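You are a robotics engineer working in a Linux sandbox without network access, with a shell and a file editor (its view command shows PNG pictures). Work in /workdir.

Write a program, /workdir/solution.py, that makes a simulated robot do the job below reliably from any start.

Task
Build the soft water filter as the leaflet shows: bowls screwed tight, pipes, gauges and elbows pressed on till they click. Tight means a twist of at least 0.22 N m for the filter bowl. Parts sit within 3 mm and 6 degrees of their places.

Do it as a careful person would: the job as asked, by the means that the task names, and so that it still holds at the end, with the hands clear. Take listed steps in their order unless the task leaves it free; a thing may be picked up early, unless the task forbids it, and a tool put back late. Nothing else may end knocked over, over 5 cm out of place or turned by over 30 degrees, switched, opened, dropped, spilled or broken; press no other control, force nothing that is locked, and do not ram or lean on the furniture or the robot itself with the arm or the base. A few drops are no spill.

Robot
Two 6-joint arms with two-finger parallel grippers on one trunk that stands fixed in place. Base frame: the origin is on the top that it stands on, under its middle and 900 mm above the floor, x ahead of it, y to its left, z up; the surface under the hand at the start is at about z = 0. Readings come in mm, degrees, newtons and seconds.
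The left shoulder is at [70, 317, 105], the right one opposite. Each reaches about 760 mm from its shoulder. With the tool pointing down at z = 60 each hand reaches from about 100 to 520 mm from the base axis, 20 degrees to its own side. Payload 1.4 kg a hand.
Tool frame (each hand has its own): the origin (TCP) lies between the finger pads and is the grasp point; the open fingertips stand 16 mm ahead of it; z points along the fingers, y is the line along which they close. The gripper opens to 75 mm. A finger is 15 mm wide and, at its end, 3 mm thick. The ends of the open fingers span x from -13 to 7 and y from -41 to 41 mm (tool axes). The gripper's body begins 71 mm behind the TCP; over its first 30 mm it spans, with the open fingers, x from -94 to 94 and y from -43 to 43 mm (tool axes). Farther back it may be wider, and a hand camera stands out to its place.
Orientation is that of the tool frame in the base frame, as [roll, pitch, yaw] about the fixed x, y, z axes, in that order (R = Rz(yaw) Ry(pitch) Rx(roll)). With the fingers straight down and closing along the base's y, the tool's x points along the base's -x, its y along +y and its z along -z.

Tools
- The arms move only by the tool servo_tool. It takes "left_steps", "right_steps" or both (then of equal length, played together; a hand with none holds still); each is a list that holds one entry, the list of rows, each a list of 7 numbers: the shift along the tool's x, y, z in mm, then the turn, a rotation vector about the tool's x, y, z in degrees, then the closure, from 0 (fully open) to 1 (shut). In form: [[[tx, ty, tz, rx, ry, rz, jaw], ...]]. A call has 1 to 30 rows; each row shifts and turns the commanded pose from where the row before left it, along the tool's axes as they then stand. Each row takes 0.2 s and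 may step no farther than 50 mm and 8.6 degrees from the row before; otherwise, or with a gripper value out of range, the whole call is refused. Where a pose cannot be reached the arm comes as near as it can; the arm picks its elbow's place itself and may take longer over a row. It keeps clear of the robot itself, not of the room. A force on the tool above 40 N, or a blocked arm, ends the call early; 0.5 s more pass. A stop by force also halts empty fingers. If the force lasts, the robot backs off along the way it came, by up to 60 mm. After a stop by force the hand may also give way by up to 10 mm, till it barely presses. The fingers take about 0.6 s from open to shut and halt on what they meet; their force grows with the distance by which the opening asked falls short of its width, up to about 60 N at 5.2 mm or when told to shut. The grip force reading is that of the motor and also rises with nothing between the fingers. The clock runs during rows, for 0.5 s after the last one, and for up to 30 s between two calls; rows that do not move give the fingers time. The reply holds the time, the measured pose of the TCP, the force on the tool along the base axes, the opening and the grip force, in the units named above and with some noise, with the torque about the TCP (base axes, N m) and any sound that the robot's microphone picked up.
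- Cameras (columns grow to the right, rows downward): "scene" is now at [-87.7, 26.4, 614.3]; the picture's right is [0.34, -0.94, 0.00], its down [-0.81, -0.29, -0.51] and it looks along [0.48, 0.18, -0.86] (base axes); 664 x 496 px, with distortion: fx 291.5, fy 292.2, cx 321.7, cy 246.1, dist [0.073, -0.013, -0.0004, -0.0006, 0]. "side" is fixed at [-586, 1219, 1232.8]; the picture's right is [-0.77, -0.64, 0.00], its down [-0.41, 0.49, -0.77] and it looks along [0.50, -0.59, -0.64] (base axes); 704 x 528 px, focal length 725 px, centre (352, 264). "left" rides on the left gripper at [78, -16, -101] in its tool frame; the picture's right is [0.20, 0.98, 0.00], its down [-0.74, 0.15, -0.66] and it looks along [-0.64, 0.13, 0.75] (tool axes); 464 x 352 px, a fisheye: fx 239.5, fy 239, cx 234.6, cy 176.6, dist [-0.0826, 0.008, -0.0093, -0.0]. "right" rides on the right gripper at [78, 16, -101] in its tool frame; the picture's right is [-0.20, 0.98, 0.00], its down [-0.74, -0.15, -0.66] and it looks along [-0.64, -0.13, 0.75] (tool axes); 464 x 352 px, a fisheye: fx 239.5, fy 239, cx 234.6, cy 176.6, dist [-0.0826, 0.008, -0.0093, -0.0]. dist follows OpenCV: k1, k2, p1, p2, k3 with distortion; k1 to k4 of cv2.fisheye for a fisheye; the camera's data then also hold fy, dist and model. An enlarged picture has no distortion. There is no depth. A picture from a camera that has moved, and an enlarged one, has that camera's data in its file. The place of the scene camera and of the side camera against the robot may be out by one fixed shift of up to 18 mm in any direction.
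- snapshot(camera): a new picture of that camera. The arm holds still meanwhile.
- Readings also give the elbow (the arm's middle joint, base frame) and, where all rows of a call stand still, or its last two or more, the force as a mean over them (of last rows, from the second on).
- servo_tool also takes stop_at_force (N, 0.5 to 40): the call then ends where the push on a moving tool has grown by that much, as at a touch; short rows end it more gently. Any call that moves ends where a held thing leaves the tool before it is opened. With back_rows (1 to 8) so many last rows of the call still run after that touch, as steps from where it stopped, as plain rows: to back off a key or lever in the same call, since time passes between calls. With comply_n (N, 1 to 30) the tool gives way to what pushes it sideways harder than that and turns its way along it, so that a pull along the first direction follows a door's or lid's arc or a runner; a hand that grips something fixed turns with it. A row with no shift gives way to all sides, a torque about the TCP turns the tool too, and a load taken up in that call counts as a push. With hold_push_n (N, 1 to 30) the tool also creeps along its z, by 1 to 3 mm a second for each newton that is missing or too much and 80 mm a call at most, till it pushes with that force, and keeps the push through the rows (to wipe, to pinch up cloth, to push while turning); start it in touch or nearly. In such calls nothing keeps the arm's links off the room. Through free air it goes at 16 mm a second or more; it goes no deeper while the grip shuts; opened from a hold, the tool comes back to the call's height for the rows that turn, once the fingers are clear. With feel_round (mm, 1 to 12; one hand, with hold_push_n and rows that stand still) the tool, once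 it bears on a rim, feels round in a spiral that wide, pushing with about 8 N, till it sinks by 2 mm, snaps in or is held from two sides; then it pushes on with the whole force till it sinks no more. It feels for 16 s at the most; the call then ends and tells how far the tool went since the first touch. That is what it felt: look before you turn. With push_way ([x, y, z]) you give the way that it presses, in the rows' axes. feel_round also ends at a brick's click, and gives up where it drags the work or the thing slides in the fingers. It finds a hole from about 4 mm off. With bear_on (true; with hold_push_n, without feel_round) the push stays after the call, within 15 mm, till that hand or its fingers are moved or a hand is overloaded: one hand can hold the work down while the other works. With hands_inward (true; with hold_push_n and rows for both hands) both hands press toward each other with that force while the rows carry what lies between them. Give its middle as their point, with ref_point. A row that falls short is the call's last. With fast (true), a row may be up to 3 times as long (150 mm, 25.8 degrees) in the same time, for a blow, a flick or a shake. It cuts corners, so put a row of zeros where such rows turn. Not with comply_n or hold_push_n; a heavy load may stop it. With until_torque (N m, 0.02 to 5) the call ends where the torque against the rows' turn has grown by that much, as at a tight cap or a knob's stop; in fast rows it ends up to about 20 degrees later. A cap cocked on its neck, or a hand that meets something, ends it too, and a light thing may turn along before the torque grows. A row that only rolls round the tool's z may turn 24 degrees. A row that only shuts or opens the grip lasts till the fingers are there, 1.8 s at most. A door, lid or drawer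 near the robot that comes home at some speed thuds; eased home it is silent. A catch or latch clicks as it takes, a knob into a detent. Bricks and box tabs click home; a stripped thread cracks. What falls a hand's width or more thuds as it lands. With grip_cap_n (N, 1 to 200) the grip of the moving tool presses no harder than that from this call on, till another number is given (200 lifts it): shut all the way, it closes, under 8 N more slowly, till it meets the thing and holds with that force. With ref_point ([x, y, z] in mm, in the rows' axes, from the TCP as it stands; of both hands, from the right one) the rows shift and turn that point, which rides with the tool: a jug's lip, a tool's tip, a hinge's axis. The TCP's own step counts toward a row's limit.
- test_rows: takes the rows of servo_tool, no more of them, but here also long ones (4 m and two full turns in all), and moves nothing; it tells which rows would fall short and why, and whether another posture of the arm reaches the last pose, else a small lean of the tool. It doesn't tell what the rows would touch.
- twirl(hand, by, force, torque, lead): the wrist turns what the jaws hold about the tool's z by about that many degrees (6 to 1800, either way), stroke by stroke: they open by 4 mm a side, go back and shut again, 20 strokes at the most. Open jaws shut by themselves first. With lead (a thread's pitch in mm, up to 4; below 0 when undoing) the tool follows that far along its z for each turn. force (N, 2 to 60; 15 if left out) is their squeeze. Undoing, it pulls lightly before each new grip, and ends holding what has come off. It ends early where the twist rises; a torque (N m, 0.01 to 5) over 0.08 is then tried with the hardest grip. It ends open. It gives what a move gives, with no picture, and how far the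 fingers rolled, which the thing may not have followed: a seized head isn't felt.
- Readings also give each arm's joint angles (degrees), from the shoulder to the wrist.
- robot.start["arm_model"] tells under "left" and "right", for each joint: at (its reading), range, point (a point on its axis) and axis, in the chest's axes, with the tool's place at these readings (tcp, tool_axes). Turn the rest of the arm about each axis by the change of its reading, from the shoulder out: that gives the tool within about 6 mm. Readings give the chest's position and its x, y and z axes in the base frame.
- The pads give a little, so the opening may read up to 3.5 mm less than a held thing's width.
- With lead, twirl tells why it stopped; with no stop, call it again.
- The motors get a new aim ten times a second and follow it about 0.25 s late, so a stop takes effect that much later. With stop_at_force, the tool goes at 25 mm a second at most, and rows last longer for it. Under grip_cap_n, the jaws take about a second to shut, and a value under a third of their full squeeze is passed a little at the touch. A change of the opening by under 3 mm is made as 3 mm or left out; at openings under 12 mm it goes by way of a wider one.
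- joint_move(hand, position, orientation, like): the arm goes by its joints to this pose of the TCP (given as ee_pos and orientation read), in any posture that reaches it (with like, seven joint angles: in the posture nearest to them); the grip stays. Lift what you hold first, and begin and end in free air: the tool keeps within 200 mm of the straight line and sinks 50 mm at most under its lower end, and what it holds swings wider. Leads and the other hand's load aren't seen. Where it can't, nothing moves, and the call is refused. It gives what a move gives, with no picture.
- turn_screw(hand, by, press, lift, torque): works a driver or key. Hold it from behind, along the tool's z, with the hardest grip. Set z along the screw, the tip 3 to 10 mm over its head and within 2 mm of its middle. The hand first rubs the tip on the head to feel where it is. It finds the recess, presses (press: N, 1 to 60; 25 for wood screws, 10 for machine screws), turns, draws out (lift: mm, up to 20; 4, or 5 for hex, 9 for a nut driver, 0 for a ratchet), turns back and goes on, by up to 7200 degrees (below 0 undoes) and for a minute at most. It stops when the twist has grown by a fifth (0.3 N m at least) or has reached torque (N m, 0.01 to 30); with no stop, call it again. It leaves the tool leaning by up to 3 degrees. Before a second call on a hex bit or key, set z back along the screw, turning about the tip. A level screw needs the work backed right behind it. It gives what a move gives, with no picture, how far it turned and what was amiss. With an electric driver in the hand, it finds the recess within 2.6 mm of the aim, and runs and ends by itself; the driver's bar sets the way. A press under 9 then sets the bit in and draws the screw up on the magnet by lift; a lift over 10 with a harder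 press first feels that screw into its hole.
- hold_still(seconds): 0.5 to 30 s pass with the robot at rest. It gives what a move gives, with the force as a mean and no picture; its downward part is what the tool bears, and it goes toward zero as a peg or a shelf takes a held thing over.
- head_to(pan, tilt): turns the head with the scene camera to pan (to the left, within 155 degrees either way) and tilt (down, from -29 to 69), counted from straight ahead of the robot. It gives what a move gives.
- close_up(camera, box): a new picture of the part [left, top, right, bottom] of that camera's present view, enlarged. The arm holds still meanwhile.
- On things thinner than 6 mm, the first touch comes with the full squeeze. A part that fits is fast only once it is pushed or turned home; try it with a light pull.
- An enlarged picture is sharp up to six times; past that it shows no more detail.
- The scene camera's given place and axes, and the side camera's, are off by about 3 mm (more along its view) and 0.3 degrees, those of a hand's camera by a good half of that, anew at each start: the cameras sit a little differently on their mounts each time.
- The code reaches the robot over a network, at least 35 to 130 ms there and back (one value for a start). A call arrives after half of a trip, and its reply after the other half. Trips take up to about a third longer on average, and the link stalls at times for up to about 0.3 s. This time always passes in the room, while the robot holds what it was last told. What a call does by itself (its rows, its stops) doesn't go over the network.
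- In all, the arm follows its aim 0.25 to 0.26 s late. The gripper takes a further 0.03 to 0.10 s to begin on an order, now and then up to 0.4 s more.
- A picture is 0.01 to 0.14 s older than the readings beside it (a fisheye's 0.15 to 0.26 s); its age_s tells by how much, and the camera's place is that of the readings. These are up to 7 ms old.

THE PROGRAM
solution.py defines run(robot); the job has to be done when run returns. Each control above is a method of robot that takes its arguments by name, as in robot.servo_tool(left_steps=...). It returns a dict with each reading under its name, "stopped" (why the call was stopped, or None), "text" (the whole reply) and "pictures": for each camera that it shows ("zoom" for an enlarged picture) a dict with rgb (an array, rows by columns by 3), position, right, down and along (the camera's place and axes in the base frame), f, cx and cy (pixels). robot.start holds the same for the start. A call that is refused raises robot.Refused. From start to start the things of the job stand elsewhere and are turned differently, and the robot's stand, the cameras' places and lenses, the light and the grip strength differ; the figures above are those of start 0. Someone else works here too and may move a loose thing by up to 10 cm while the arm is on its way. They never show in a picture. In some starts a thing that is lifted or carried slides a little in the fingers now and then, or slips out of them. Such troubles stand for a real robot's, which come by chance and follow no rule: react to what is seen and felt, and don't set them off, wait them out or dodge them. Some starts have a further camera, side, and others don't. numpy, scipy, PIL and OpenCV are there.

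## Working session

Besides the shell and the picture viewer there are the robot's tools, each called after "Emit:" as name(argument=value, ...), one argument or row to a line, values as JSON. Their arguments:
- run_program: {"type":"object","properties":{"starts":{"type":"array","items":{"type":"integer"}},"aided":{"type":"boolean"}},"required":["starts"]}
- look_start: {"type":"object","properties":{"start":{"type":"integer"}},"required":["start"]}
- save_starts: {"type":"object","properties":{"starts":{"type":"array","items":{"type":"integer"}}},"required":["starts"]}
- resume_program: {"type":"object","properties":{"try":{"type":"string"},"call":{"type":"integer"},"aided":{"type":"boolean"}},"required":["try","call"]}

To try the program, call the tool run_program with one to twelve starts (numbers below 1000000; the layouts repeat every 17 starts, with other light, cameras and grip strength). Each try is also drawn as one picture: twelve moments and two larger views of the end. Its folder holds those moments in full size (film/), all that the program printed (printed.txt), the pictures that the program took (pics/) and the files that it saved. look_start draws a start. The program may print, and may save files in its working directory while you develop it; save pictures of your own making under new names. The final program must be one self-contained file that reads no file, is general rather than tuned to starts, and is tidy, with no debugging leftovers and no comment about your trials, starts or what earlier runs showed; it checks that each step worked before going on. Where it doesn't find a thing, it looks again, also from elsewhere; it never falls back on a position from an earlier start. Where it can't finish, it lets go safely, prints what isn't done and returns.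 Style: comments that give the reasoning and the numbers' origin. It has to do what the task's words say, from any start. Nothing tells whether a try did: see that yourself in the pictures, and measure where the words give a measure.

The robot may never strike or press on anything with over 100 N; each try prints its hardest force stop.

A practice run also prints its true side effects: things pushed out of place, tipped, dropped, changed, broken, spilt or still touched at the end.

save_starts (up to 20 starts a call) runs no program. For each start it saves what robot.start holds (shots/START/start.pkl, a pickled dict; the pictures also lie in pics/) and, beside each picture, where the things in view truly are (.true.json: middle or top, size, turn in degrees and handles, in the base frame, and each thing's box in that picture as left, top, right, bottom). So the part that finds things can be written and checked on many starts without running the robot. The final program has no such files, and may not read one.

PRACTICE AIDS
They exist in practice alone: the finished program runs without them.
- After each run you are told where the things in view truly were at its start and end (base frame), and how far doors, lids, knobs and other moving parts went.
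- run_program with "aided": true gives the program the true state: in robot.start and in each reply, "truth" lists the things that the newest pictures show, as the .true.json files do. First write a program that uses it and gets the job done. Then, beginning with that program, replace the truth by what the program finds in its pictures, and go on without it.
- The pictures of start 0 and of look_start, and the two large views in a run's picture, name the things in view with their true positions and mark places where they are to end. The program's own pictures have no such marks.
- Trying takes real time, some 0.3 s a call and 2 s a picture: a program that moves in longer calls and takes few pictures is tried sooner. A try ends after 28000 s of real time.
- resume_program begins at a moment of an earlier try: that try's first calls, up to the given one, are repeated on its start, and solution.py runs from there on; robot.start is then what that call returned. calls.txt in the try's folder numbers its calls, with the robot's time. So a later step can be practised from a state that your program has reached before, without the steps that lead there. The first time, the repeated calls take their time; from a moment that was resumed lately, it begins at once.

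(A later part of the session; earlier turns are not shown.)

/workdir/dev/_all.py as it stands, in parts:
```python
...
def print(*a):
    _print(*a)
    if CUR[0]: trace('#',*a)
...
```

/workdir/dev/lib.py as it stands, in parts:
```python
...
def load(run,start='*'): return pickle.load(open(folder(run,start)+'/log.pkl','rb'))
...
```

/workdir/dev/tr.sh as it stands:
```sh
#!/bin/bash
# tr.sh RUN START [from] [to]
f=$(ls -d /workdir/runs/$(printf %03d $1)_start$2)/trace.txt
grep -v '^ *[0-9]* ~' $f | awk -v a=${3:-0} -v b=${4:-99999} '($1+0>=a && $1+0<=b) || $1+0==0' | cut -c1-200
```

Emit:
run_program(
  starts=[42,43,44,45,46,48,49,51,58,64],
)

```text
start 42: the program ran to its end; ended at 1941 s after 1086 calls; force stops 0; side effects: none; picture: runs/027_start42/film.png
truly, at the start (base frame, mm): filter block middle [307.0, 188.0, 35.0], turned -90.0 degrees; sealing ring middle [312.0, -147.0, 19.0], turned -90.0 degrees; sediment cartridge middle [322.0, 488.0, 47.0], turned -90.0 degrees; sealing ring middle [312.0, -232.0, 19.0], turned -90.0 degrees; carbon cartridge middle [322.0, 573.0, 47.0], turned -90.0 degrees; sealing ring middle [412.0, -232.0, 19.0], turned -90.0 degrees; resin cartridge middle [322.0, 403.0, 47.0], turned -90.0 degrees; filter bowl middle [417.0, 403.0, 55.0], turned -90.0 degrees; filter bowl middle [417.0, 488.0, 55.0], turned -90.0 degrees; filter bowl middle [417.0, 573.0, 55.0], turned -90.0 degrees; inlet elbow middle [222.0, 565.0, 26.0], turned -90.0 degrees; outlet elbow middle [222.0, -230.0, 26.0], turned -90.0 degrees; pressure gauge middle [222.0, 488.0, 27.0], turned -90.0 degrees; link pipe middle [222.0, 410.0, 25.0], turned -90.0 degrees; pressure gauge middle [222.0, -152.0, 27.0],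 turned -90.0 degrees; link pipe middle [412.0, -142.0, 25.0], turned -90.0 degrees
truly, at the end (base frame, mm): filter block middle [307.0, 189.0, 35.0], turned -90.0 degrees; sealing ring middle [339.0, 280.0, 42.0], turned -17.0 degrees; sediment cartridge middle [339.0, 279.0, 77.0], turned -135.0 degrees; sealing ring middle [339.0, 190.0, 42.0], turned -43.0 degrees; carbon cartridge middle [340.0, 189.0, 77.0], turned -120.0 degrees; sealing ring middle [339.0, 99.0, 42.0], turned -16.0 degrees; resin cartridge middle [339.0, 99.0, 77.0], turned -150.0 degrees; filter bowl middle [339.0, 189.0, 90.0], turned -127.0 degrees; filter bowl middle [340.0, 99.0, 90.0], turned -130.0 degrees; filter bowl middle [339.0, 279.0, 90.0], turned -143.0 degrees; inlet elbow middle [261.0, 336.0, 56.0], turned -90.0 degrees; outlet elbow middle [262.0, 41.0, 56.0], turned -90.0 degrees; pressure gauge middle [262.0, 91.0, 57.0], turned -90.0 degrees; link pipe middle [261.0, 233.0, 55.0], turned -90.0 degrees; pressure gauge middle [261.0, 287.0, 57.0], turned -90.0 degrees; link pipe middle [262.0, 145.0, 55.0], turned -90.0 degrees
carbon sealing ring: the right hand does not get to its place
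The filter is built.
cpu 367

start 43: the program ran to its end; ended at 1940 s after 1067 calls; force stops 0; side effects: none; picture: runs/027_start43/film.png
truly, at the start (base frame, mm): filter block middle [327.0, 187.0, 35.0], turned -89.0 degrees; sealing ring middle [334.0, -148.0, 19.0], turned -89.0 degrees; sediment cartridge middle [339.0, 487.0, 47.0], turned -89.0 degrees; sealing ring middle [335.0, -233.0, 19.0], turned -89.0 degrees; carbon cartridge middle [338.0, 572.0, 47.0], turned -89.0 degrees; sealing ring middle [435.0, -232.0, 19.0], turned -89.0 degrees; resin cartridge middle [340.0, 402.0, 47.0], turned -89.0 degrees; filter bowl middle [435.0, 403.0, 55.0], turned -89.0 degrees; filter bowl middle [434.0, 488.0, 55.0], turned -89.0 degrees; filter bowl middle [433.0, 573.0, 55.0], turned -89.0 degrees; inlet elbow middle [238.0, 564.0, 26.0], turned -89.0 degrees; outlet elbow middle [245.0, -231.0, 26.0], turned -89.0 degrees; pressure gauge middle [239.0, 486.0, 27.0], turned -89.0 degrees; link pipe middle [240.0, 408.0, 25.0], turned -89.0 degrees; pressure gauge middle [245.0, -154.0, 27.0], turned -89.0 degrees; link pipe middle [434.0, -142.0, 25.0], turned -89.0 degrees
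truly, at the end (base frame, mm): filter block middle [327.0, 187.0, 35.0], turned -90.0 degrees; sealing ring middle [358.0, 278.0, 42.0], turned -12.0 degrees; sediment cartridge middle [359.0, 278.0, 77.0], turned -120.0 degrees; sealing ring middle [360.0, 187.0, 42.0], turned -44.0 degrees; carbon cartridge middle [358.0, 187.0, 77.0], turned -103.0 degrees; sealing ring middle [360.0, 96.0, 42.0], turned -15.0 degrees; resin cartridge middle [360.0, 97.0, 77.0], turned -135.0 degrees; filter bowl middle [359.0, 188.0, 90.0], turned -114.0 degrees; filter bowl middle [360.0, 98.0, 90.0], turned -120.0 degrees; filter bowl middle [358.0, 278.0, 90.0], turned -128.0 degrees; inlet elbow middle [280.0, 334.0, 56.0], turned -90.0 degrees; outlet elbow middle [282.0, 39.0, 56.0], turned -89.0 degrees; pressure gauge middle [282.0, 89.0, 57.0], turned -89.0 degrees; link pipe middle [281.0, 231.0, 55.0], turned -89.0 degrees; pressure gauge middle [280.0, 285.0, 57.0], turned -89.0 degrees; link pipe middle [281.0, 143.0, 55.0], turned -90.0 degrees
The filter is built.
cpu 350

start 44: the program ran to its end; ended at 2108 s after 1282 calls; force stops 0; side effects: none; picture: runs/027_start44/film.png
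truly, at the start (base frame, mm): filter block middle [308.0, 189.0, 35.0], turned -91.0 degrees; sealing ring middle [305.0, -146.0, 19.0], turned -91.0 degrees; sediment cartridge middle [330.0, 488.0, 47.0], turned -91.0 degrees; sealing ring middle [303.0, -231.0, 19.0], turned -91.0 degrees; carbon cartridge middle [333.0, 573.0, 47.0], turned -91.0 degrees; sealing ring middle [403.0, -234.0, 19.0], turned -91.0 degrees; resin cartridge middle [328.0, 403.0, 47.0], turned -91.0 degrees; filter bowl middle [423.0, 401.0, 55.0], turned -91.0 degrees; filter bowl middle [425.0, 486.0, 55.0], turned -91.0 degrees; filter bowl middle [427.0, 571.0, 55.0], turned -91.0 degrees; inlet elbow middle [232.0, 568.0, 26.0], turned -91.0 degrees; outlet elbow middle [213.0, -227.0, 26.0], turned -91.0 degrees; pressure gauge middle [231.0, 491.0, 27.0], turned -91.0 degrees; link pipe middle [229.0, 413.0, 25.0], turned -91.0 degrees; pressure gauge middle [215.0, -149.0, 27.0], turned -91.0 degrees; link pipe middle [405.0, -144.0, 25.0], turned -91.0 degrees
truly, at the end (base frame, mm): filter block middle [309.0, 189.0, 35.0], turned -91.0 degrees; sealing ring middle [343.0, 278.0, 42.0], turned -12.0 degrees; sediment cartridge middle [343.0, 278.0, 77.0], turned -121.0 degrees; sealing ring middle [342.0, 189.0, 42.0], turned -47.0 degrees; carbon cartridge middle [342.0, 188.0, 77.0], turned -106.0 degrees; sealing ring middle [339.0, 98.0, 42.0], turned -20.0 degrees; resin cartridge middle [339.0, 98.0, 77.0], turned -137.0 degrees; filter bowl middle [341.0, 188.0, 90.0], turned -100.0 degrees; filter bowl middle [339.0, 98.0, 90.0], turned -116.0 degrees; filter bowl middle [343.0, 278.0, 90.0], turned -131.0 degrees; inlet elbow middle [267.0, 338.0, 56.0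], turned -91.0 degrees; outlet elbow middle [260.0, 43.0, 56.0], turned -91.0 degrees; pressure gauge middle [261.0, 92.0, 57.0], turned -91.0 degrees; link pipe middle [264.0, 234.0, 55.0], turned -91.0 degrees; pressure gauge middle [265.0, 288.0, 57.0], turned -91.0 degrees; link pipe middle [262.0, 146.0, 55.0], turned -91.0 degrees
carbon bowl: the bowl is not where it was
first link pipe: the link pipe does not go on
outlet elbow: the outlet elbow lies otherwise than planned for
The filter is built.
cpu 403

start 45: the program ran to its end; ended at 299 s after 138 calls; force stops 0; side effects: cf seal1 is still touched; picture: runs/027_start45/film.png
truly, at the start (base frame, mm): filter block middle [335.0, 180.0, 35.0], turned -90.0 degrees; sealing ring middle [340.0, -155.0, 19.0], turned -90.0 degrees; sediment cartridge middle [350.0, 480.0, 47.0], turned -90.0 degrees; sealing ring middle [340.0, -240.0, 19.0], turned -90.0 degrees; carbon cartridge middle [350.0, 565.0, 47.0], turned -90.0 degrees; sealing ring middle [440.0, -240.0, 19.0], turned -90.0 degrees; resin cartridge middle [350.0, 395.0, 47.0], turned -90.0 degrees; filter bowl middle [445.0, 395.0, 55.0], turned -90.0 degrees; filter bowl middle [445.0, 480.0, 55.0], turned -90.0 degrees; filter bowl middle [445.0, 565.0, 55.0], turned -90.0 degrees; inlet elbow middle [250.0, 558.0, 26.0], turned -90.0 degrees; outlet elbow middle [250.0, -238.0, 26.0], turned -90.0 degrees; pressure gauge middle [250.0, 480.0, 27.0], turned -90.0 degrees; link pipe middle [250.0, 402.0, 25.0], turned -90.0 degrees; pressure gauge middle [250.0, -160.0, 27.0], turned -90.0 degrees; link pipe middle [440.0, -150.0, 25.0], turned -90.0 degrees
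truly, at the end (base frame, mm): filter block middle [335.0, 180.0, 35.0], turned -90.0 degrees; sealing ring middle [367.0, 270.0, 42.0], turned -15.0 degrees; sediment cartridge middle [350.0, 480.0, 47.0], turned -90.0 degrees; sealing ring middle [365.0, 178.0, 125.0], turned -30.0 degrees; carbon cartridge middle [350.0, 565.0, 47.0], turned -90.0 degrees; sealing ring middle [440.0, -240.0, 19.0], turned -90.0 degrees; resin cartridge middle [350.0, 395.0, 47.0], turned -90.0 degrees; filter bowl middle [445.0, 395.0, 55.0], turned -90.0 degrees; filter bowl middle [445.0, 480.0, 55.0], turned -90.0 degrees; filter bowl middle [445.0, 565.0, 55.0], turned -90.0 degrees; inlet elbow middle [250.0, 558.0, 26.0], turned -90.0 degrees; outlet elbow middle [250.0, -237.0, 26.0], turned -90.0 degrees; pressure gauge middle [250.0, 480.0, 27.0], turned -90.0 degrees; link pipe middle [250.0, 402.0, 25.0], turned -90.0 degrees; pressure gauge middle [250.0, -160.0, 27.0], turned -90.0 degrees; link pipe middle [440.0, -150.0, 25.0], turned -90.0 degrees
carbon sealing ring: the right hand does not get to its place
carbon sealing ring: the right hand does not get to its place
carbon sealing ring: the right hand does not get to its place
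carbon sealing ring: there is no room to put the ring down
there is no room to put the ring down
Not done: carbon sealing ring, resin sealing ring, resin cartridge, carbon cartridge, sediment cartridge, resin bowl, carbon bowl, sediment bowl, first link pipe, second link pipe, inlet gauge, outlet gauge, inlet elbow, outlet elbow
cpu 141

start 46: the program ran to its end; ended at 1882 s after 1013 calls; force stops 0; side effects: none; picture: runs/027_start46/film.png
truly, at the start (base frame, mm): filter block middle [318.0, 188.0, 35.0], turned -91.0 degrees; sealing ring middle [314.0, -147.0, 19.0], turned -91.0 degrees; sediment cartridge middle [340.0, 488.0, 47.0], turned -91.0 degrees; sealing ring middle [312.0, -232.0, 19.0], turned -91.0 degrees; carbon cartridge middle [342.0, 573.0, 47.0], turned -91.0 degrees; sealing ring middle [412.0, -234.0, 19.0], turned -91.0 degrees; resin cartridge middle [338.0, 403.0, 47.0], turned -91.0 degrees; filter bowl middle [433.0, 400.0, 55.0], turned -91.0 degrees; filter bowl middle [435.0, 485.0, 55.0], turned -91.0 degrees; filter bowl middle [437.0, 570.0, 55.0], turned -91.0 degrees; inlet elbow middle [242.0, 567.0, 26.0], turned -91.0 degrees; outlet elbow middle [222.0, -227.0, 26.0], turned -91.0 degrees; pressure gauge middle [240.0, 490.0, 27.0], turned -91.0 degrees; link pipe middle [238.0, 412.0, 25.0], turned -91.0 degrees; pressure gauge middle [224.0, -150.0, 27.0], turned -91.0 degrees; link pipe middle [415.0, -144.0, 25.0], turned -91.0 degrees
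truly, at the end (base frame, mm): filter block middle [318.0, 189.0, 35.0], turned -91.0 degrees; sealing ring middle [353.0, 277.0, 42.0], turned -13.0 degrees; sediment cartridge middle [353.0, 278.0, 77.0], turned -121.0 degrees; sealing ring middle [350.0, 188.0, 42.0], turned -48.0 degrees; carbon cartridge middle [351.0, 189.0, 77.0], turned -106.0 degrees; sealing ring middle [347.0, 98.0, 42.0], turned -19.0 degrees; resin cartridge middle [348.0, 98.0, 77.0], turned -137.0 degrees; filter bowl middle [348.0, 99.0, 90.0], turned -115.0 degrees; filter bowl middle [350.0, 189.0, 90.0], turned -117.0 degrees; filter bowl middle [353.0, 279.0, 90.0], turned -161.0 degrees; inlet elbow middle [276.0, 338.0, 56.0], turned -91.0 degrees; outlet elbow middle [269.0, 43.0, 56.0], turned -91.0 degrees; pressure gauge middle [270.0, 93.0, 57.0], turned -91.0 degrees; link pipe middle [274.0, 235.0, 55.0], turned -91.0 degrees; pressure gauge middle [275.0, 289.0, 57.0], turned -91.0 degrees; link pipe middle [271.0, 147.0, 55.0], turned -91.0 degrees
The filter is built.
cpu 362

start 48: the program ran to its end; ended at 1919 s after 1048 calls; force stops 0; side effects: none; picture: runs/027_start48/film.png
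truly, at the start (base frame, mm): filter block middle [335.0, 180.0, 35.0], turned -90.0 degrees; sealing ring middle [340.0, -155.0, 19.0], turned -90.0 degrees; sediment cartridge middle [350.0, 480.0, 47.0], turned -90.0 degrees; sealing ring middle [340.0, -240.0, 19.0], turned -90.0 degrees; carbon cartridge middle [350.0, 565.0, 47.0], turned -90.0 degrees; sealing ring middle [440.0, -240.0, 19.0], turned -90.0 degrees; resin cartridge middle [350.0, 395.0, 47.0], turned -90.0 degrees; filter bowl middle [445.0, 395.0, 55.0], turned -90.0 degrees; filter bowl middle [445.0, 480.0, 55.0], turned -90.0 degrees; filter bowl middle [445.0, 565.0, 55.0], turned -90.0 degrees; inlet elbow middle [250.0, 558.0, 26.0], turned -90.0 degrees; outlet elbow middle [250.0, -238.0, 26.0], turned -90.0 degrees; pressure gauge middle [250.0, 480.0, 27.0], turned -90.0 degrees; link pipe middle [250.0, 402.0, 25.0], turned -90.0 degrees; pressure gauge middle [250.0, -160.0, 27.0], turned -90.0 degrees; link pipe middle [440.0, -150.0, 25.0], turned -90.0 degrees
truly, at the end (base frame, mm): filter block middle [336.0, 181.0, 35.0], turned -90.0 degrees; sealing ring middle [368.0, 271.0, 42.0], turned -20.0 degrees; sediment cartridge middle [368.0, 270.0, 77.0], turned -120.0 degrees; sealing ring middle [368.0, 180.0, 42.0], turned -51.0 degrees; carbon cartridge middle [368.0, 181.0, 77.0], turned -105.0 degrees; sealing ring middle [367.0, 90.0, 42.0], turned -11.0 degrees; resin cartridge middle [368.0, 91.0, 77.0], turned -135.0 degrees; filter bowl middle [368.0, 91.0, 90.0], turned -133.0 degrees; filter bowl middle [368.0, 181.0, 90.0], turned -100.0 degrees; filter bowl middle [368.0, 271.0, 90.0], turned -161.0 degrees; inlet elbow middle [290.0, 328.0, 56.0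], turned -90.0 degrees; outlet elbow middle [290.0, 33.0, 56.0], turned -90.0 degrees; pressure gauge middle [290.0, 83.0, 57.0], turned -90.0 degrees; link pipe middle [290.0, 225.0, 55.0], turned -90.0 degrees; pressure gauge middle [290.0, 279.0, 57.0], turned -90.0 degrees; link pipe middle [290.0, 137.0, 55.0], turned -90.0 degrees
resin sealing ring: the left hand does not get to its place
The filter is built.
cpu 361

start 49: the program ran to its end; ended at 1984 s after 1065 calls; force stops 0; side effects: none; picture: runs/027_start49/film.png
truly, at the start (base frame, mm): filter block middle [335.0, 180.0, 35.0], turned -90.0 degrees; sealing ring middle [340.0, -155.0, 19.0], turned -90.0 degrees; sediment cartridge middle [350.0, 480.0, 47.0], turned -90.0 degrees; sealing ring middle [340.0, -240.0, 19.0], turned -90.0 degrees; carbon cartridge middle [350.0, 565.0, 47.0], turned -90.0 degrees; sealing ring middle [440.0, -240.0, 19.0], turned -90.0 degrees; resin cartridge middle [350.0, 395.0, 47.0], turned -90.0 degrees; filter bowl middle [445.0, 395.0, 55.0], turned -90.0 degrees; filter bowl middle [445.0, 480.0, 55.0], turned -90.0 degrees; filter bowl middle [445.0, 565.0, 55.0], turned -90.0 degrees; inlet elbow middle [250.0, 558.0, 26.0], turned -90.0 degrees; outlet elbow middle [250.0, -238.0, 26.0], turned -90.0 degrees; pressure gauge middle [250.0, 480.0, 27.0], turned -90.0 degrees; link pipe middle [250.0, 402.0, 25.0], turned -90.0 degrees; pressure gauge middle [250.0, -160.0, 27.0], turned -90.0 degrees; link pipe middle [440.0, -150.0, 25.0], turned -90.0 degrees
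truly, at the end (base frame, mm): filter block middle [335.0, 181.0, 35.0], turned -90.0 degrees; sealing ring middle [368.0, 270.0, 42.0], turned -20.0 degrees; sediment cartridge middle [367.0, 270.0, 77.0], turned -135.0 degrees; sealing ring middle [368.0, 180.0, 42.0], turned -49.0 degrees; carbon cartridge middle [366.0, 181.0, 77.0], turned -120.0 degrees; sealing ring middle [367.0, 90.0, 42.0], turned -16.0 degrees; resin cartridge middle [367.0, 91.0, 77.0], turned -150.0 degrees; filter bowl middle [367.0, 91.0, 90.0], turned -131.0 degrees; filter bowl middle [367.0, 181.0, 90.0], turned -114.0 degrees; filter bowl middle [367.0, 271.0, 90.0], turned -159.0 degrees; inlet elbow middle [289.0, 328.0, 56.0], turned -90.0 degrees; outlet elbow middle [289.0, 33.0, 56.0], turned -90.0 degrees; pressure gauge middle [289.0, 83.0, 57.0], turned -90.0 degrees; link pipe middle [289.0, 225.0, 55.0], turned -90.0 degrees; pressure gauge middle [289.0, 279.0, 57.0], turned -90.0 degrees; link pipe middle [289.0, 137.0, 55.0], turned -90.0 degrees
The filter is built.
cpu 355

start 51: the program ran to its end; ended at 1949 s after 1035 calls; force stops 0; side effects: none; picture: runs/027_start51/film.png
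truly, at the start (base frame, mm): filter block middle [301.0, 186.0, 35.0], turned -89.0 degrees; sealing ring middle [312.0, -148.0, 19.0], turned -89.0 degrees; sediment cartridge middle [310.0, 487.0, 47.0], turned -89.0 degrees; sealing ring middle [313.0, -233.0, 19.0], turned -89.0 degrees; carbon cartridge middle [308.0, 572.0, 47.0], turned -89.0 degrees; sealing ring middle [413.0, -232.0, 19.0], turned -89.0 degrees; resin cartridge middle [312.0, 402.0, 47.0], turned -89.0 degrees; filter bowl middle [407.0, 403.0, 55.0], turned -89.0 degrees; filter bowl middle [405.0, 488.0, 55.0], turned -89.0 degrees; filter bowl middle [403.0, 573.0, 55.0], turned -89.0 degrees; inlet elbow middle [209.0, 562.0, 26.0], turned -89.0 degrees; outlet elbow middle [223.0, -233.0, 26.0], turned -89.0 degrees; pressure gauge middle [210.0, 485.0, 27.0], turned -89.0 degrees; link pipe middle [211.0, 407.0, 25.0], turned -89.0 degrees; pressure gauge middle [222.0, -155.0, 27.0], turned -89.0 degrees; link pipe middle [412.0, -142.0, 25.0], turned -89.0 degrees
truly, at the end (base frame, mm): filter block middle [301.0, 187.0, 35.0], turned -89.0 degrees; sealing ring middle [331.0, 279.0, 42.0], turned -29.0 degrees; sediment cartridge middle [332.0, 277.0, 77.0], turned -119.0 degrees; sealing ring middle [333.0, 187.0, 42.0], turned -57.0 degrees; carbon cartridge middle [332.0, 187.0, 77.0], turned -104.0 degrees; sealing ring middle [334.0, 96.0, 42.0], turned -13.0 degrees; resin cartridge middle [334.0, 97.0, 77.0], turned -149.0 degrees; filter bowl middle [333.0, 187.0, 90.0], turned -121.0 degrees; filter bowl middle [335.0, 97.0, 90.0], turned -114.0 degrees; filter bowl middle [332.0, 277.0, 90.0], turned -162.0 degrees; inlet elbow middle [253.0, 334.0, 56.0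], turned -89.0 degrees; outlet elbow middle [258.0, 39.0, 56.0], turned -89.0 degrees; pressure gauge middle [257.0, 88.0, 57.0], turned -89.0 degrees; link pipe middle [254.0, 230.0, 55.0], turned -89.0 degrees; pressure gauge middle [253.0, 284.0, 57.0], turned -89.0 degrees; link pipe middle [256.0, 142.0, 55.0], turned -89.0 degrees
inlet elbow: the inlet elbow lies otherwise than planned for
The filter is built.
cpu 416

start 58: the program ran to its end; ended at 2183 s after 1160 calls; force stops 0; side effects: none; picture: runs/027_start58/film.png
truly, at the start (base frame, mm): filter block middle [293.0, 188.0, 35.0], turned -91.0 degrees; sealing ring middle [291.0, -147.0, 19.0], turned -91.0 degrees; sediment cartridge middle [314.0, 487.0, 47.0], turned -91.0 degrees; sealing ring middle [289.0, -232.0, 19.0], turned -91.0 degrees; carbon cartridge middle [316.0, 572.0, 47.0], turned -91.0 degrees; sealing ring middle [389.0, -235.0, 19.0], turned -91.0 degrees; resin cartridge middle [313.0, 402.0, 47.0], turned -91.0 degrees; filter bowl middle [408.0, 400.0, 55.0], turned -91.0 degrees; filter bowl middle [409.0, 485.0, 55.0], turned -91.0 degrees; filter bowl middle [411.0, 570.0, 55.0], turned -91.0 degrees; inlet elbow middle [216.0, 567.0, 26.0], turned -91.0 degrees; outlet elbow middle [199.0, -228.0, 26.0], turned -91.0 degrees; pressure gauge middle [214.0, 489.0, 27.0], turned -91.0 degrees; link pipe middle [213.0, 411.0, 25.0], turned -91.0 degrees; pressure gauge middle [201.0, -151.0, 27.0], turned -91.0 degrees; link pipe middle [391.0, -145.0, 25.0], turned -91.0 degrees
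truly, at the end (base frame, mm): filter block middle [287.0, 187.0, 35.0], turned -92.0 degrees; sealing ring middle [322.0, 276.0, 42.0], turned -16.0 degrees; sediment cartridge middle [323.0, 275.0, 77.0], turned -147.0 degrees; sealing ring middle [318.0, 185.0, 42.0], turned -48.0 degrees; carbon cartridge middle [319.0, 185.0, 77.0], turned -108.0 degrees; sealing ring middle [314.0, 95.0, 42.0], turned -48.0 degrees; resin cartridge middle [315.0, 96.0, 77.0], turned -153.0 degrees; filter bowl middle [319.0, 185.0, 90.0], turned -107.0 degrees; filter bowl middle [315.0, 95.0, 90.0], turned -131.0 degrees; filter bowl middle [322.0, 275.0, 90.0], turned 115.0 degrees; inlet elbow middle [247.0, 336.0, 56.0], turned -92.0 degrees; outlet elbow middle [235.0, 41.0, 56.0], turned -92.0 degrees; pressure gauge middle [237.0, 91.0, 57.0], turned -93.0 degrees; link pipe middle [243.0, 233.0, 55.0], turned -92.0 degrees; pressure gauge middle [245.0, 286.0, 57.0], turned -92.0 degrees; link pipe middle [239.0, 145.0, 55.0], turned -92.0 degrees
resin sealing ring: the ring lies otherwise than planned for
carbon bowl: the bowl is not where it was
sediment bowl: the bowl is beside its seat
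second link pipe: the link pipe lies otherwise than planned for
outlet elbow: the outlet elbow lies otherwise than planned for
The filter is built.
cpu 432

start 64: the program ran to its end; ended at 1982 s after 1101 calls; force stops 0; side effects: none; picture: runs/027_start64/film.png
truly, at the start (base frame, mm): filter block middle [287.0, 182.0, 35.0], turned -89.0 degrees; sealing ring middle [297.0, -153.0, 19.0], turned -89.0 degrees; sediment cartridge middle [298.0, 482.0, 47.0], turned -89.0 degrees; sealing ring middle [298.0, -238.0, 19.0], turned -89.0 degrees; carbon cartridge middle [296.0, 567.0, 47.0], turned -89.0 degrees; sealing ring middle [398.0, -236.0, 19.0], turned -89.0 degrees; resin cartridge middle [299.0, 397.0, 47.0], turned -89.0 degrees; filter bowl middle [394.0, 399.0, 55.0], turned -89.0 degrees; filter bowl middle [393.0, 484.0, 55.0], turned -89.0 degrees; filter bowl middle [391.0, 569.0, 55.0], turned -89.0 degrees; inlet elbow middle [196.0, 558.0, 26.0], turned -89.0 degrees; outlet elbow middle [208.0, -237.0, 26.0], turned -89.0 degrees; pressure gauge middle [198.0, 481.0, 27.0], turned -89.0 degrees; link pipe middle [199.0, 403.0, 25.0], turned -89.0 degrees; pressure gauge middle [207.0, -159.0, 27.0], turned -89.0 degrees; link pipe middle [397.0, -146.0, 25.0], turned -89.0 degrees
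truly, at the end (base frame, mm): filter block middle [288.0, 183.0, 35.0], turned -89.0 degrees; sealing ring middle [318.0, 274.0, 42.0], turned -16.0 degrees; sediment cartridge middle [318.0, 274.0, 77.0], turned -135.0 degrees; sealing ring middle [321.0, 183.0, 42.0], turned -45.0 degrees; carbon cartridge middle [320.0, 184.0, 77.0], turned -119.0 degrees; sealing ring middle [320.0, 92.0, 42.0], turned -16.0 degrees; resin cartridge middle [321.0, 94.0, 77.0], turned -164.0 degrees; filter bowl middle [320.0, 183.0, 90.0], turned -112.0 degrees; filter bowl middle [321.0, 93.0, 90.0], turned -143.0 degrees; filter bowl middle [318.0, 273.0, 90.0], turned -154.0 degrees; inlet elbow middle [240.0, 330.0, 56.0], turned -89.0 degrees; outlet elbow middle [244.0, 35.0, 56.0], turned -89.0 degrees; pressure gauge middle [243.0, 84.0, 57.0], turned -89.0 degrees; link pipe middle [241.0, 226.0, 55.0], turned -89.0 degrees; pressure gauge middle [240.0, 280.0, 57.0], turned -89.0 degrees; link pipe middle [242.0, 138.0, 55.0], turned -89.0 degrees
The filter is built.
cpu 388
```

```bash
cd /workdir/dev; ./tr.sh 27 45 75 140 | cut -c1-150 | grep -v "slid?\|other?"; cat lg.py | head -20
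```

```text
  76    hooked [ 0.2 -1.6  0.8] [ 0.6 -0.8]
  78    drawn [ 0.2 -0.5  1. ]
  81    block left [-0.1  0.2  0.   0.1  0.   0. ] s0.97 c0.95 v0.39 q0.74 n186
  82    review [-0.1  0.5  0.1] 0.89 -0.00 s0.98 c0.91 v0.39 q0.72 n49
  83    checkpoint carbon sealing ring 83
  83  SEAT carbon sealing ring right [ 348.7 -238.5   23.2] pitch 30 yaw 30.0 60.2 cost 0.52 1.6 3.1
  87    block right [-3.6  0.7 -2.9 -0.1  0.4  0. ] s0.82 c0.83 v0.46 q0.66 n138
  88    inspect ring [ 0.2  0.   0.3 -0.2  0.2 -0. ] [ 348.8 -238.5   23.5] s0.98 c1.00 v0.98 q0.98 n123
  90    inspect ring [ 0.1 -0.2  0.  -0.2  0.2  0. ] [ 349.  -238.3   23.3] s1.00 c0.97 v0.91 q0.98 n116
  92    gripped 4.7 18.7
  93    held ring [ 0.3 -0.5  0.5  1.9  0.3 -0.8] [ 2.1 26.1 13. ] s1.00 c0.94 v0.77 q0.96 n98
  96    held ring [ 0.1  0.2 -0.2  0.3  0.1 -0.2] [ 2.  26.2 13.3] s0.95 c0.97 v0.77 q0.93 n94
  97    block right [-1.   0.7 -1.3 -0.2  0.1 -0. ] s0.94 c0.92 v0.67 q0.88 n344
  97    offset [ 0.8 -1.8 11.5]
 102  # carbon sealing ring: the right hand does not get to its place
 106    held ring [-0.   0.2  0.4  0.7  0.7 -0.5] [ 1.7 26.3 13. ] s0.99 c0.99 v0.76 q0.98 n96
 107    block right [ 0.7 -0.6 -0.7 -0.1  0.  -0.2] s0.95 c0.90 v0.66 q0.88 n341
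 107    offset [ 1.2  1.7 23.2]
 113    held ring [-0.   0.   0.3  0.4  0.6 -0.4] [ 1.5 26.3 12.8] s0.99 c0.93 v0.76 q0.94 n96
 114    block right [-0.8  0.5  0.3  0.   0.   0.1] s0.92 c0.90 v0.69 q0.86 n337
 114    offset [ 0.2 -0.  -0. ]
 117  # carbon sealing ring: the right hand does not get to its place
 121    held ring [ 0.  -0.1 -0.1 -0.  -0.3  0.2] [ 1.6 26.3 12.9] s0.97 c0.96 v0.76 q0.94 n94
 122    block right [ 1.6 -1.   0.4 -0.  -0.1 -0.2] s0.91 c0.85 v0.67 q0.81 n331
 122    offset [-3.1  0.3 13.3]
 128    held ring [-0.   0.  -0.1 -0.1 -0.1  0. ] [ 1.7 26.3 12.9] s0.96 c0.90 v0.76 q0.89 n93
 129    block right [ 0.5 -0.5  0.2 -0.  -0.  -0.1] s0.93 c0.86 v0.68 q0.84 n340
 129    offset [-1.8 -0.3 -2. ]
 134  # carbon sealing ring: the right hand does not get to its place
 136  # carbon sealing ring: there is no room to put the ring down
 138  # there is no room to put the ring down
 138  # Not done: carbon sealing ring, resin sealing ring, resin cartridge, carbon cartridge, sediment cartridge, resin bowl, carbon bowl, sediment bo
# lg.py RUN START from to : per-call readings
from lib import *
L=load(int(sys.argv[1]),sys.argv[2])
for i in range(int(sys.argv[3]),min(len(L),int(sys.argv[4])+1)):
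    n,k,r,_=L[i]
    if n!='servo_tool': print(i,n); continue
    s='left' if 'left_steps' in k else 'right'; rows=np.array(k[s+'_steps'][0])
    print(i,s[0],len(rows),rows[:,:6].sum(0),r[s+'_ee_pos'],np.array(r[s+'_joint angles'])[[0,1,3,4,5,6]],r[s+'_force'],r[s+'_width'])
```

```bash
cd /workdir/dev; python3 lg.py 27 45 94 135; grep -h "get to its place" ../runs/027_start4[28]/trace.txt; python3 - <<'E'
import pickle
L=pickle.load(open('/workdir/runs/027_start45/log.pkl','rb')); print(L[0][2]['arm_model']['right']['range'])
E
```

```text
94 r 4 [-16.9  -2.1 -21.2   0.1  -0.9  -0.2] [348.5, -266.4, 48.2] [  2.8  -9.8 133.5  28.1  77.3 -23. ] [-0.3, -0.4, -1.7] 4.7
95 r 30 [-352.1  254.    85.2   -1.4   -0.6  -32.1] [382.1, 171.2, 99.2] [ 59.2  58.6  26.3  63.8 100.7  -6.7] [1.3, 0.9, 0.4] 4.7
96 close_up
97 snapshot
98 r 4 [ 5.3  3.6  7.4  0.6 -0.4  0.8] [381.7, 171.3, 84.5] [ 59.4  56.1  34.6  58.2 101.2  -5.7] [3.0, 3.4, 1.0] 4.8
99 r 3 [-3.2 -0.3 -4.6  0.  -0.4  0. ] [381.4, 173.6, 100.4] [ 59.5  56.1  31.2  60.1 101.2  -5.7] [-1.1, -2.5, -0.7] 4.8
100 r 5 [ 2.3  0.2  3.7  0.1  0.2 -0.3] [381.3, 173.7, 91.8] [ 59.5  56.1  33.1  58.8 101.2  -5.7] [1.8, 1.2, 0.0] 4.8
101 r 4 [ 0.1 -0.8 -0.2  0.1 -0.   0.1] [382.1, 172.4, 88.6] [ 59.5  56.1  33.8  58.5 101.6  -5.6] [0.0, -2.1, -1.2] 4.8
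102 r 3 [-0.4  2.1 -0.6 -0.7 -0.1 -0.2] [381.5, 173.4, 94.7] [ 59.5  56.1  32.5  59.3 101.3  -5.7] [-1.5, -2.0, -1.1] 4.8
103 r 4 [0. 0. 0. 0. 0. 0.] [381.5, 173.4, 94.7] [ 59.5  56.1  32.5  59.3 101.3  -5.7] [-1.1, -2.0, 0.2] 4.8
104 r 5 [-21.4 -11.6 -33.2   0.5  -2.7   0.1] [383.5, 173.2, 127.3] [ 59.4  59.   20.   66.8 101.4  -6.2] [0.6, 0.2, -0.3] 4.8
105 r 5 [16.1  8.9 24.8 -0.9  3.1 -0.8] [383.6, 173.3, 110.6] [ 59.3  59.4  22.7  65.3 101.1  -6.6] [-0.6, 0.8, 0.6] 4.8
106 close_up
107 snapshot
108 r 6 [ 6.9  1.5  9.9  1.1 -0.3 -1.3] [382.1, 172.1, 83.5] [ 59.6  55.8  35.4  57.3 101.6  -7.1] [2.1, 2.1, 1.2] 4.8
109 r 3 [-0.1  1.7  0.3 -0.5  0.2 -0.1] [381.8, 172.0, 83.5] [ 59.6  55.8  35.4  57.4 101.6  -7.1] [0.9, 0.1, 0.5] 4.8
110 r 3 [-1.1 -0.6 -1.9 -0.  -0.1 -0.1] [380.3, 171.8, 85.9] [ 59.7  55.9  34.8  58.1 101.6  -7.1] [-1.8, -3.8, -0.6] 4.8
111 r 3 [-2.5 -2.5 -0.   0.1 -0.6  0.2] [382.6, 172.8, 87.5] [ 59.6  55.8  34.8  57.6 101.6  -7.4] [0.9, 0.4, -1.0] 4.8
112 r 3 [ 3.3  3.4  1.5 -0.1  0.8  0.1] [381.0, 172.7, 87.7] [ 59.7  55.8  34.7  57.9 101.6  -7.3] [-0.3, 0.8, 0.8] 4.8
113 close_up
114 snapshot
115 r 4 [ 2.6  3.1  4.2  1.3 -0.3  0.4] [379.7, 173.5, 80.4] [ 60.2  54.7  38.5  55.1 102.7  -7. ] [1.7, 1.7, 0.6] 4.8
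116 r 3 [ 2.2  1.5  3.9 -0.4  0.6 -0. ] [379.5, 173.4, 80.0] [ 60.2  54.3  39.5  54.4 102.7  -7. ] [-0.7, -1.6, -0.8] 4.8
117 r 3 [ 1.2  0.2  1.3 -0.   0.4  0.1] [379.4, 174.1, 84.6] [ 60.2  54.6  37.8  55.6 102.7  -6.6] [-0.6, -2.5, -0.5] 4.8
118 r 4 [0. 0. 0. 0. 0. 0.] [379.4, 174.2, 84.7] [ 60.2  54.7  37.8  55.6 102.7  -6.6] [-1.8, -3.0, -0.4] 4.8
119 r 5 [-17.7 -10.6 -29.2   0.1  -1.1  -0.2] [379.9, 173.4, 120.4] [ 60.1  60.7  18.   68.4 102.6  -6.7] [-0.9, -1.3, -0.4] 4.8
120 r 13 [ -7.4  -2.4   9.7 -14.5  -6.7 -26.4] [385.4, 183.1, 101.9] [ 57.4  56.8  29.6  60.8  85.7 -35.8] [2.2, 2.4, -0.3] 4.8
121 close_up
122 snapshot
123 r 4 [ 9.9  3.3 14.7  0.  -0.   0.5] [386.0, 182.7, 83.7] [ 57.2  54.9  37.5  55.4  85.5 -35.8] [1.3, 2.7, 0.9] 4.8
124 r 3 [-0.6 -0.1 -0.6  0.  -0.2 -0.1] [386.1, 182.6, 83.7] [ 57.2  54.8  37.5  55.4  85.5 -35.8] [0.7, 2.0, 1.5] 4.8
125 r 3 [-1.1 -1.1 -1.7  0.2 -0.4  0.1] [387.1, 182.6, 85.5] [ 57.   54.7  37.4  55.2  85.2 -35.8] [1.0, 2.2, 0.0] 4.8
126 r 3 [ 0.5  1.5  0.5  0.2  0.4 -0.2] [386.5, 182.4, 87.0] [ 57.1  54.1  38.2  54.8  85.3 -35.8] [0.9, 2.2, 0.6] 4.8
127 r 3 [-0.1 -0.2 -0.1 -0.2 -0.2  0.2] [386.6, 182.1, 86.4] [ 57.1  53.4  39.9  53.6  85.3 -35.8] [2.4, 3.8, 1.1] 4.8
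128 close_up
129 snapshot
130 r 3 [ 3.   0.2  3.3 -0.5  0.5  0.3] [387.0, 182.1, 92.8] [ 57.   53.4  38.6  54.6  85.2 -35.8] [-0.2, -0.7, 0.5] 4.8
131 r 3 [-0.9 -0.2  2.5  0.4 -0.  -0.1] [387.6, 184.3, 94.4] [ 57.1  53.7  37.7  54.6  85.2 -35.8] [-0.8, -2.4, -0.2] 4.8
132 r 3 [ 5.8  2.8  4.3 -0.7  0.7  0.1] [386.4, 181.6, 86.4] [ 57.   53.8  39.1  54.4  85.2 -35.8] [-2.8, -2.8, -1.4] 4.8
133 r 3 [-3.3 -0.8 -3.6  0.2 -0.3  0.1] [387.5, 183.8, 93.3] [ 57.   55.   35.2  56.6  85.2 -35.8] [-1.0, -1.5, 0.2] 4.8
134 r 4 [-2.8 -1.2 -4.2  0.4 -0.7 -0.2] [386.4, 182.1, 83.0] [ 57.1  54.3  38.7  54.5  85.2 -35.8] [2.4, 3.4, -0.3] 4.8
135 r 4 [0. 0. 0. 0. 0. 0.] [386.4, 182.1, 83.1] [ 57.1  54.3  38.8  54.5  85.2 -35.8] [1.4, 3.5, 0.1] 4.8
  95  # carbon sealing ring: the right hand does not get to its place
 158  # resin sealing ring: the left hand does not get to its place
[[-148.0, 173.0], [-88.0, 118.0], [0.0, 0.0], [2.0, 175.0], [-88.0, 88.0], [2.0, 178.0], [-118.0, 118.0]]
```

```bash
cd /workdir/dev; f(){ n=$(grep -m1 "# $2" ../runs/027_start$1/trace.txt | awk '{print $1}'); echo "=== $1 $2"; ./tr.sh 27 $1 $((n-$3)) $((n+$4)) | cut -c1-140 | grep -v "slid?\|^ *[0-9]* *block\| held "; }; f 48 "resin seal" 12 12; f 44 "outlet elbow" 8 8;  f 51 "inlet elbow" 8 8; f 58 "resin seal" 8 8; f 58 "second link" 8 7; f 58 "outlet elbow" 7 7
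```

```text
=== 48 resin seal
 147    drawn [1.1 1.6 0.9]
 151    askew? [0.8 0.9 7.5] 16.2 s0.96 c0.95 v0.56 q0.92 n69 0.61
 151    review [0.8 0.9 7.5] 16.2 -1.8 s0.96 c0.95 v0.56 q0.92 n69
 158  # resin sealing ring: the left hand does not get to its place
 166    askew? [0.7 1.  7.6] 16.1 s0.97 c0.95 v0.56 q0.94 n70 0.72
 166    review [0.7 1.  7.6] 16.1 -1.8 s0.97 c0.95 v0.56 q0.94 n70
=== 44 outlet elbow
1182    review [ 0.1 -0.   0.4] 0.43 0.09 s1.00 c0.76 v0.80 q0.83 n100
1183    checkpoint outlet elbow 1183
1183  SEAT outlet elbow right [ 207.7 -232.    14.5] pitch 15 yaw -44.4 88.7 cost 0.01 0.49 1.4
1187    other? [ -0.5   0.9   0.4  -0.5   0.2 133.6] s0.96 c0.92 v1.00 q0.91 n125 0.69
1187    inspect outlet elbow [ -0.5   0.9   0.4  -0.5   0.2 133.6] [ 207.2 -231.1   14.9] s0.96 c0.92 v1.00 q0.91 n125
1187  # outlet elbow: the outlet elbow lies otherwise than planned for
1189  SEAT outlet elbow right [ 206.9 -231.    14.7] pitch 15 yaw 89.2 88.7 cost 0.01 0.26 1.4
1194    inspect outlet elbow [ 2.3 -1.2 -0.6  0.   0.1 -0.5] [ 209.2 -232.2   14.1] s0.98 c0.94 v1.00 q0.94 n118
=== 51 inlet elbow
 945    review [-0.4 -0.5  0.6] 0.25 0.00 s0.94 c0.92 v1.00 q0.88 n148
 946    checkpoint inlet elbow 946
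 946  SEAT free spot left [213.3 559.5  14.3] pitch 45 yaw 68.7 46.3 cost 1.7 2.3 0.00
 950    other? [  -1.6   -0.     1.    -0.3    0.3 -157.2] s0.93 c0.72 v1.00 q0.75 n105 0.72
 950    inspect inlet elbow [  -1.6   -0.     1.    -0.3    0.3 -157.2] [211.8 559.5  15.3] s0.93 c0.72 v1.00 q0.75 n105
 950  # inlet elbow: the inlet elbow lies otherwise than planned for
 952  SEAT free spot left [211.7 559.   14.7] pitch 45 yaw -268.5 46.3 cost 1.7 1.5 0.00
 955    inspect inlet elbow [0.6 0.3 0.3 0.3 0.3 0. ] [212.3 559.3  15. ] s0.91 c0.70 v1.00 q0.72 n93
 957    inspect inlet elbow [-1.1  0.7  0.  -0.3  0.4 -6.1] [211.2 559.9  14.8] s0.99 c0.50 v1.00 q0.64 n104
=== 58 resin seal
 131    station 7 [-0.4  0.5  8.3] [-0.6, 0.6, 8.8]
 132    station 8 [ 0.6 -0.9 -0.1] [0.9, 0.7, -0.8]
 134    askew? [-0.7 -1.1  0.2] 1.5 s0.95 c0.90 v0.45 q0.80 n55 0.95
 134    review [-0.7 -1.1  0.1] 1.5 0.01 s0.95 c0.90 v0.45 q0.80 n55
 135    checkpoint resin sealing ring 135
 135  SEAT resin sealing ring right [ 381.1 -240.5   19.8] pitch 38 yaw 15.0 88.8 cost 1.1 1.6 2.9
 139    inspect ring [-18.3  -0.1   3.4   0.1  -1.2   0. ] [ 362.8 -240.6   23.2] s0.99 c0.99 v1.00 q0.98 n127
 139  # resin sealing ring: the ring lies otherwise than planned for
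 141  SEAT resin sealing ring right [ 363.5 -240.2   20.9] pitch 30 yaw 0.00 43.8 cost 0.52 1.2 3.1
 144    inspect ring [-1.2 -0.1  0.5  0.3 -0.5 -0. ] [ 362.4 -240.3   21.4] s0.97 c0.97 v0.97 q0.95 n120
 146    inspect ring [ 0.3  0.5  0.1  0.3 -0.4  0. ] [ 362.4 -240.    21. ] s0.98 c0.92 v0.87 q0.92 n109
=== 58 second link
 944    review [-0.7  0.3  0.3] 1.2 0.37 s0.94 c1.00 v1.00 q0.94 n169
 945    checkpoint second link pipe 945
 945  SEAT second link pipe right [ 383.2 -150.6   12.8] pitch 30 yaw -1.3 -1.2 cost 0.52 0.63 1.7
 949    inspect link pipe [-12.6   1.    2.    0.   -0.2  -0.6] [ 370.6 -149.6   14.7] s1.00 c0.82 v1.00 q0.87 n178
 949  # second link pipe: the link pipe lies otherwise than planned for
 951  SEAT second link pipe right [ 370.9 -149.8   13.7] pitch 30 yaw -1.9 -1.2 cost 0.52 0.12 1.7
 954    inspect link pipe [-0.2  0.9  0.6 -0.1 -0.4  0.1] [ 370.7 -149.    14.3] s0.98 c0.82 v1.00 q0.86 n176
 956    inspect link pipe [ 0.9 -0.7 -0.1  0.1 -0.1 -0.1] [ 371.3 -149.8   13.7] s0.96 c0.79 v1.00 q0.82 n173
=== 58 outlet elbow
1110    review [ 0.  -0.2  0.5] 0.58 0.41 s0.98 c0.75 v0.82 q0.81 n100
1111    checkpoint outlet elbow 1111
1111  SEAT outlet elbow right [ 191.4 -226.5   12.6] pitch 15 yaw -41.2 88.8 cost 0.01 1.5 1.4
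1115    other? [-12.1   7.8  -1.1  -0.8  -0.7 129.7] s0.98 c0.91 v1.00 q0.93 n131 0.65
1115    inspect outlet elbow [-12.1   7.8  -1.1  -0.8  -0.7 129.7] [ 179.3 -218.8   11.5] s0.98 c0.91 v1.00 q0.93 n131
1115  # outlet elbow: the outlet elbow lies otherwise than planned for
1117  SEAT outlet elbow right [ 179.3 -219.3   12.1] pitch 15 yaw 88.5 88.8 cost 0.01 3.2 1.4
1122    inspect outlet elbow [ 2.7 -0.7 -0.8  0.7 -0.3 -0.2] [ 182.  -220.    11.3] s0.98 c0.92 v1.00 q0.93 n118
```

```bash
cd /workdir/dev; f(){ n=$(grep -m1 "# $2" ../runs/027_start$1/trace.txt | awk '{print $1}'); echo "=== $1 $2"; ./tr.sh 27 $1 $((n-$3)) $((n+$4)) | cut -c1-130 | grep -v "slid?\|^ *[0-9]* *block\| held \|offset"; }; f 44 "first link" 250 40 | tail -42; f 58 "sediment bowl" 60 25
```

```text
 732    review [0.2 0.9 4.7] 0.34 0.00 s0.84 c0.63 v1.00 q0.62 n121
 738    gripped 53.8 57.8
 753    review [0.2 0.8 3.5] 0.18 0.01 s0.75 c0.63 v1.00 q0.55 n108
 758    gripped 54.1 58.0
 773    review [0.1 0.9 2.6] 0.23 0.01 s0.81 c0.63 v1.00 q0.60 n116
 779    gripped 53.4 57.6
 794    review [0.2 0.7 1.4] 0.21 0.01 s0.82 c0.63 v1.00 q0.61 n118
 799    gripped 53.1 57.6
 801    twist 26 0.27 0.07 -0.57 53.1
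 802    twist 25 0.36 0.07 -0.64 52.8
 803    twist 24 0.42 0.07 -0.68 52.8
 807    review [-0.3 -0.   0.6] 0.33 0.00 s0.82 c0.72 v1.00 q0.66 n119
 808    checkpoint first link pipe 808
 808  SEAT first link pipe left [222.  400.6  14.5] pitch 22 yaw -1.2 -1.3 cost 0.16 0.16 2.7
 812    inspect link pipe [-0.2  0.2  0.2 -0.  -0.1 -0.1] [221.8 400.8  14.7] s0.99 c0.78 v1.00 q0.84 n175
 814    inspect link pipe [-0.3  0.4 -0.1  0.  -0.3  0. ] [221.5 401.1  14.5] s1.00 c0.74 v1.00 q0.82 n178
 816    gripped 49.0 57.7
 828    entered 13.6 13.6 [-0.7, 0.7, 6.7]
 838    entered 13.6 13.0 [-0.5, 0.1, 8.1]
 844    entered 13.6 13.4 [-1.3, -0.4, 8.9]
 853    entered 13.6 12.3 [-1.1, -0.5, 5.8]
 863    entered 13.6 13.4 [-3.2, 0.4, 9.5]
 874    entered 13.6 12.9 [-2.2, 2.8, 7.9]
 879    entered 13.6 13.5 [-2.2, -0.7, 9.2]
 888    entered 13.6 13.4 [-2.3, 0.8, 9.4]
 903    entered 13.6 13.5 [-1.5, -0.9, 8.2]
 917    entered 13.6 13.0 [-2.3, -0.2, 9.7]
 924    entered 13.6 12.3 [-1.2, 1.0, 7.3]
 935    entered 13.6 13.2 [-0.8, -0.2, 9.9]
 946    entered 13.6 13.3 [-1.9, -0.6, 8.8]
 954    entered 13.6 13.6 [-1.3, 1.4, 8.6]
 955  # first link pipe: the link pipe does not go on
 964    entered 13.6 10.5 [0.6, 0.0, 0.8]
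 971    entered 13.6 13.3 [-2.2, 1.1, 5.9]
 976    entered 13.6 13.7 [-0.5, 0.4, 7.9]
 987    entered 13.6 6.5 [-0.3, -0.4, 0.7]
 988    lowered 0 [0.4 0.1 1.3] [0.0, 0.9, 2.6]
 989    pressed 8 [-0.6  0.4  0.2] [0.8, -0.3, 11.0] 49.0
 990    pressed 12 [-1.   0.2 -0.2] [0.1, 0.6, 13.8] 49.0
 991    pressed 16 [-2.3  1.2 -1.8] [-0.1, 0.0, 14.3] 49.0
 992     ! servo_tool None ['heard: snap']
 992    pressed 20 [-3.5  1.2 -2.5] [0.8, 0.9, 18.0] 49.0
=== 58 sediment bowl
 669    review [0.4 0.4 0.5] 0.27 -0.02 s0.73 c0.53 v1.00 q0.49 n106
 676    gripped 54.2 59.0
 677    twist 29 0.42 0.06 -0.85 54.2
 681    review [-0.4 -0.4  0.8] 0.54 -0.02 s0.81 c0.67 v1.00 q0.62 n116
 682    checkpoint sediment bowl 682
 682  SEAT sediment bowl left [404.  562.2  15.2] pitch 45 yaw 43.5 13.8 cost 1.7 1.5 0.28
 685    other? [-6.2  3.4 -2.4  0.   0.1  0. ] s0.84 c0.67 v0.94 q0.65 n116 0.83
 685    inspect bowl [-6.2  3.4 -2.4  0.   0.1  0.1] [397.7 565.6  12.9] s0.83 c0.67 v0.94 q0.64 n115
 687    other? [-0.1 -0.3 -0.4  0.2  0.1  0. ] s0.90 c0.64 v1.00 q0.67 n132 0.90
 687    inspect bowl [-0.1 -0.3 -0.5  0.2  0.1 -0. ] [399.  565.5  14.1] s0.90 c0.64 v1.00 q0.67 n132
 689    gripped 52.6 59.1
 704    entered 70.0 64.4 [0.9, -0.6, 0.7]
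 705    lowered 10.7 [-0.3 -0.6 11.7] [0.7, -0.6, -0.3]
 727    review [3.4 2.9 8.1] 3.1 -0.04 s0.83 c0.76 v0.92 q0.69 n112
 727  # sediment bowl: the bowl is beside its seat
 729  SEAT sediment bowl left [322.6 274.   55.9] pitch 22 yaw 43.8 13.8 cost 0.16 0.32 0.27
 734    other? [-0.4  1.8  0.6  0.8  0.5 -0. ] s0.76 c0.72 v1.00 q0.61 n111 0.76
 734    inspect bowl [-0.4  1.8  0.7  0.9  0.5  0. ] [322.2 275.9  56.6] s0.76 c0.72 v1.00 q0.61 n111
 737    other? [-0.2 -0.6 -0.  -0.1 -0.5 -0. ] s0.71 c0.71 v1.00 q0.56 n103 0.71
 737    inspect bowl [-0.1 -0.6  0.  -0.1 -0.6 -0. ] [322.1 275.3  56.6] s0.71 c0.71 v1.00 q0.56 n103
 742    gripped 53.4 58.5
```

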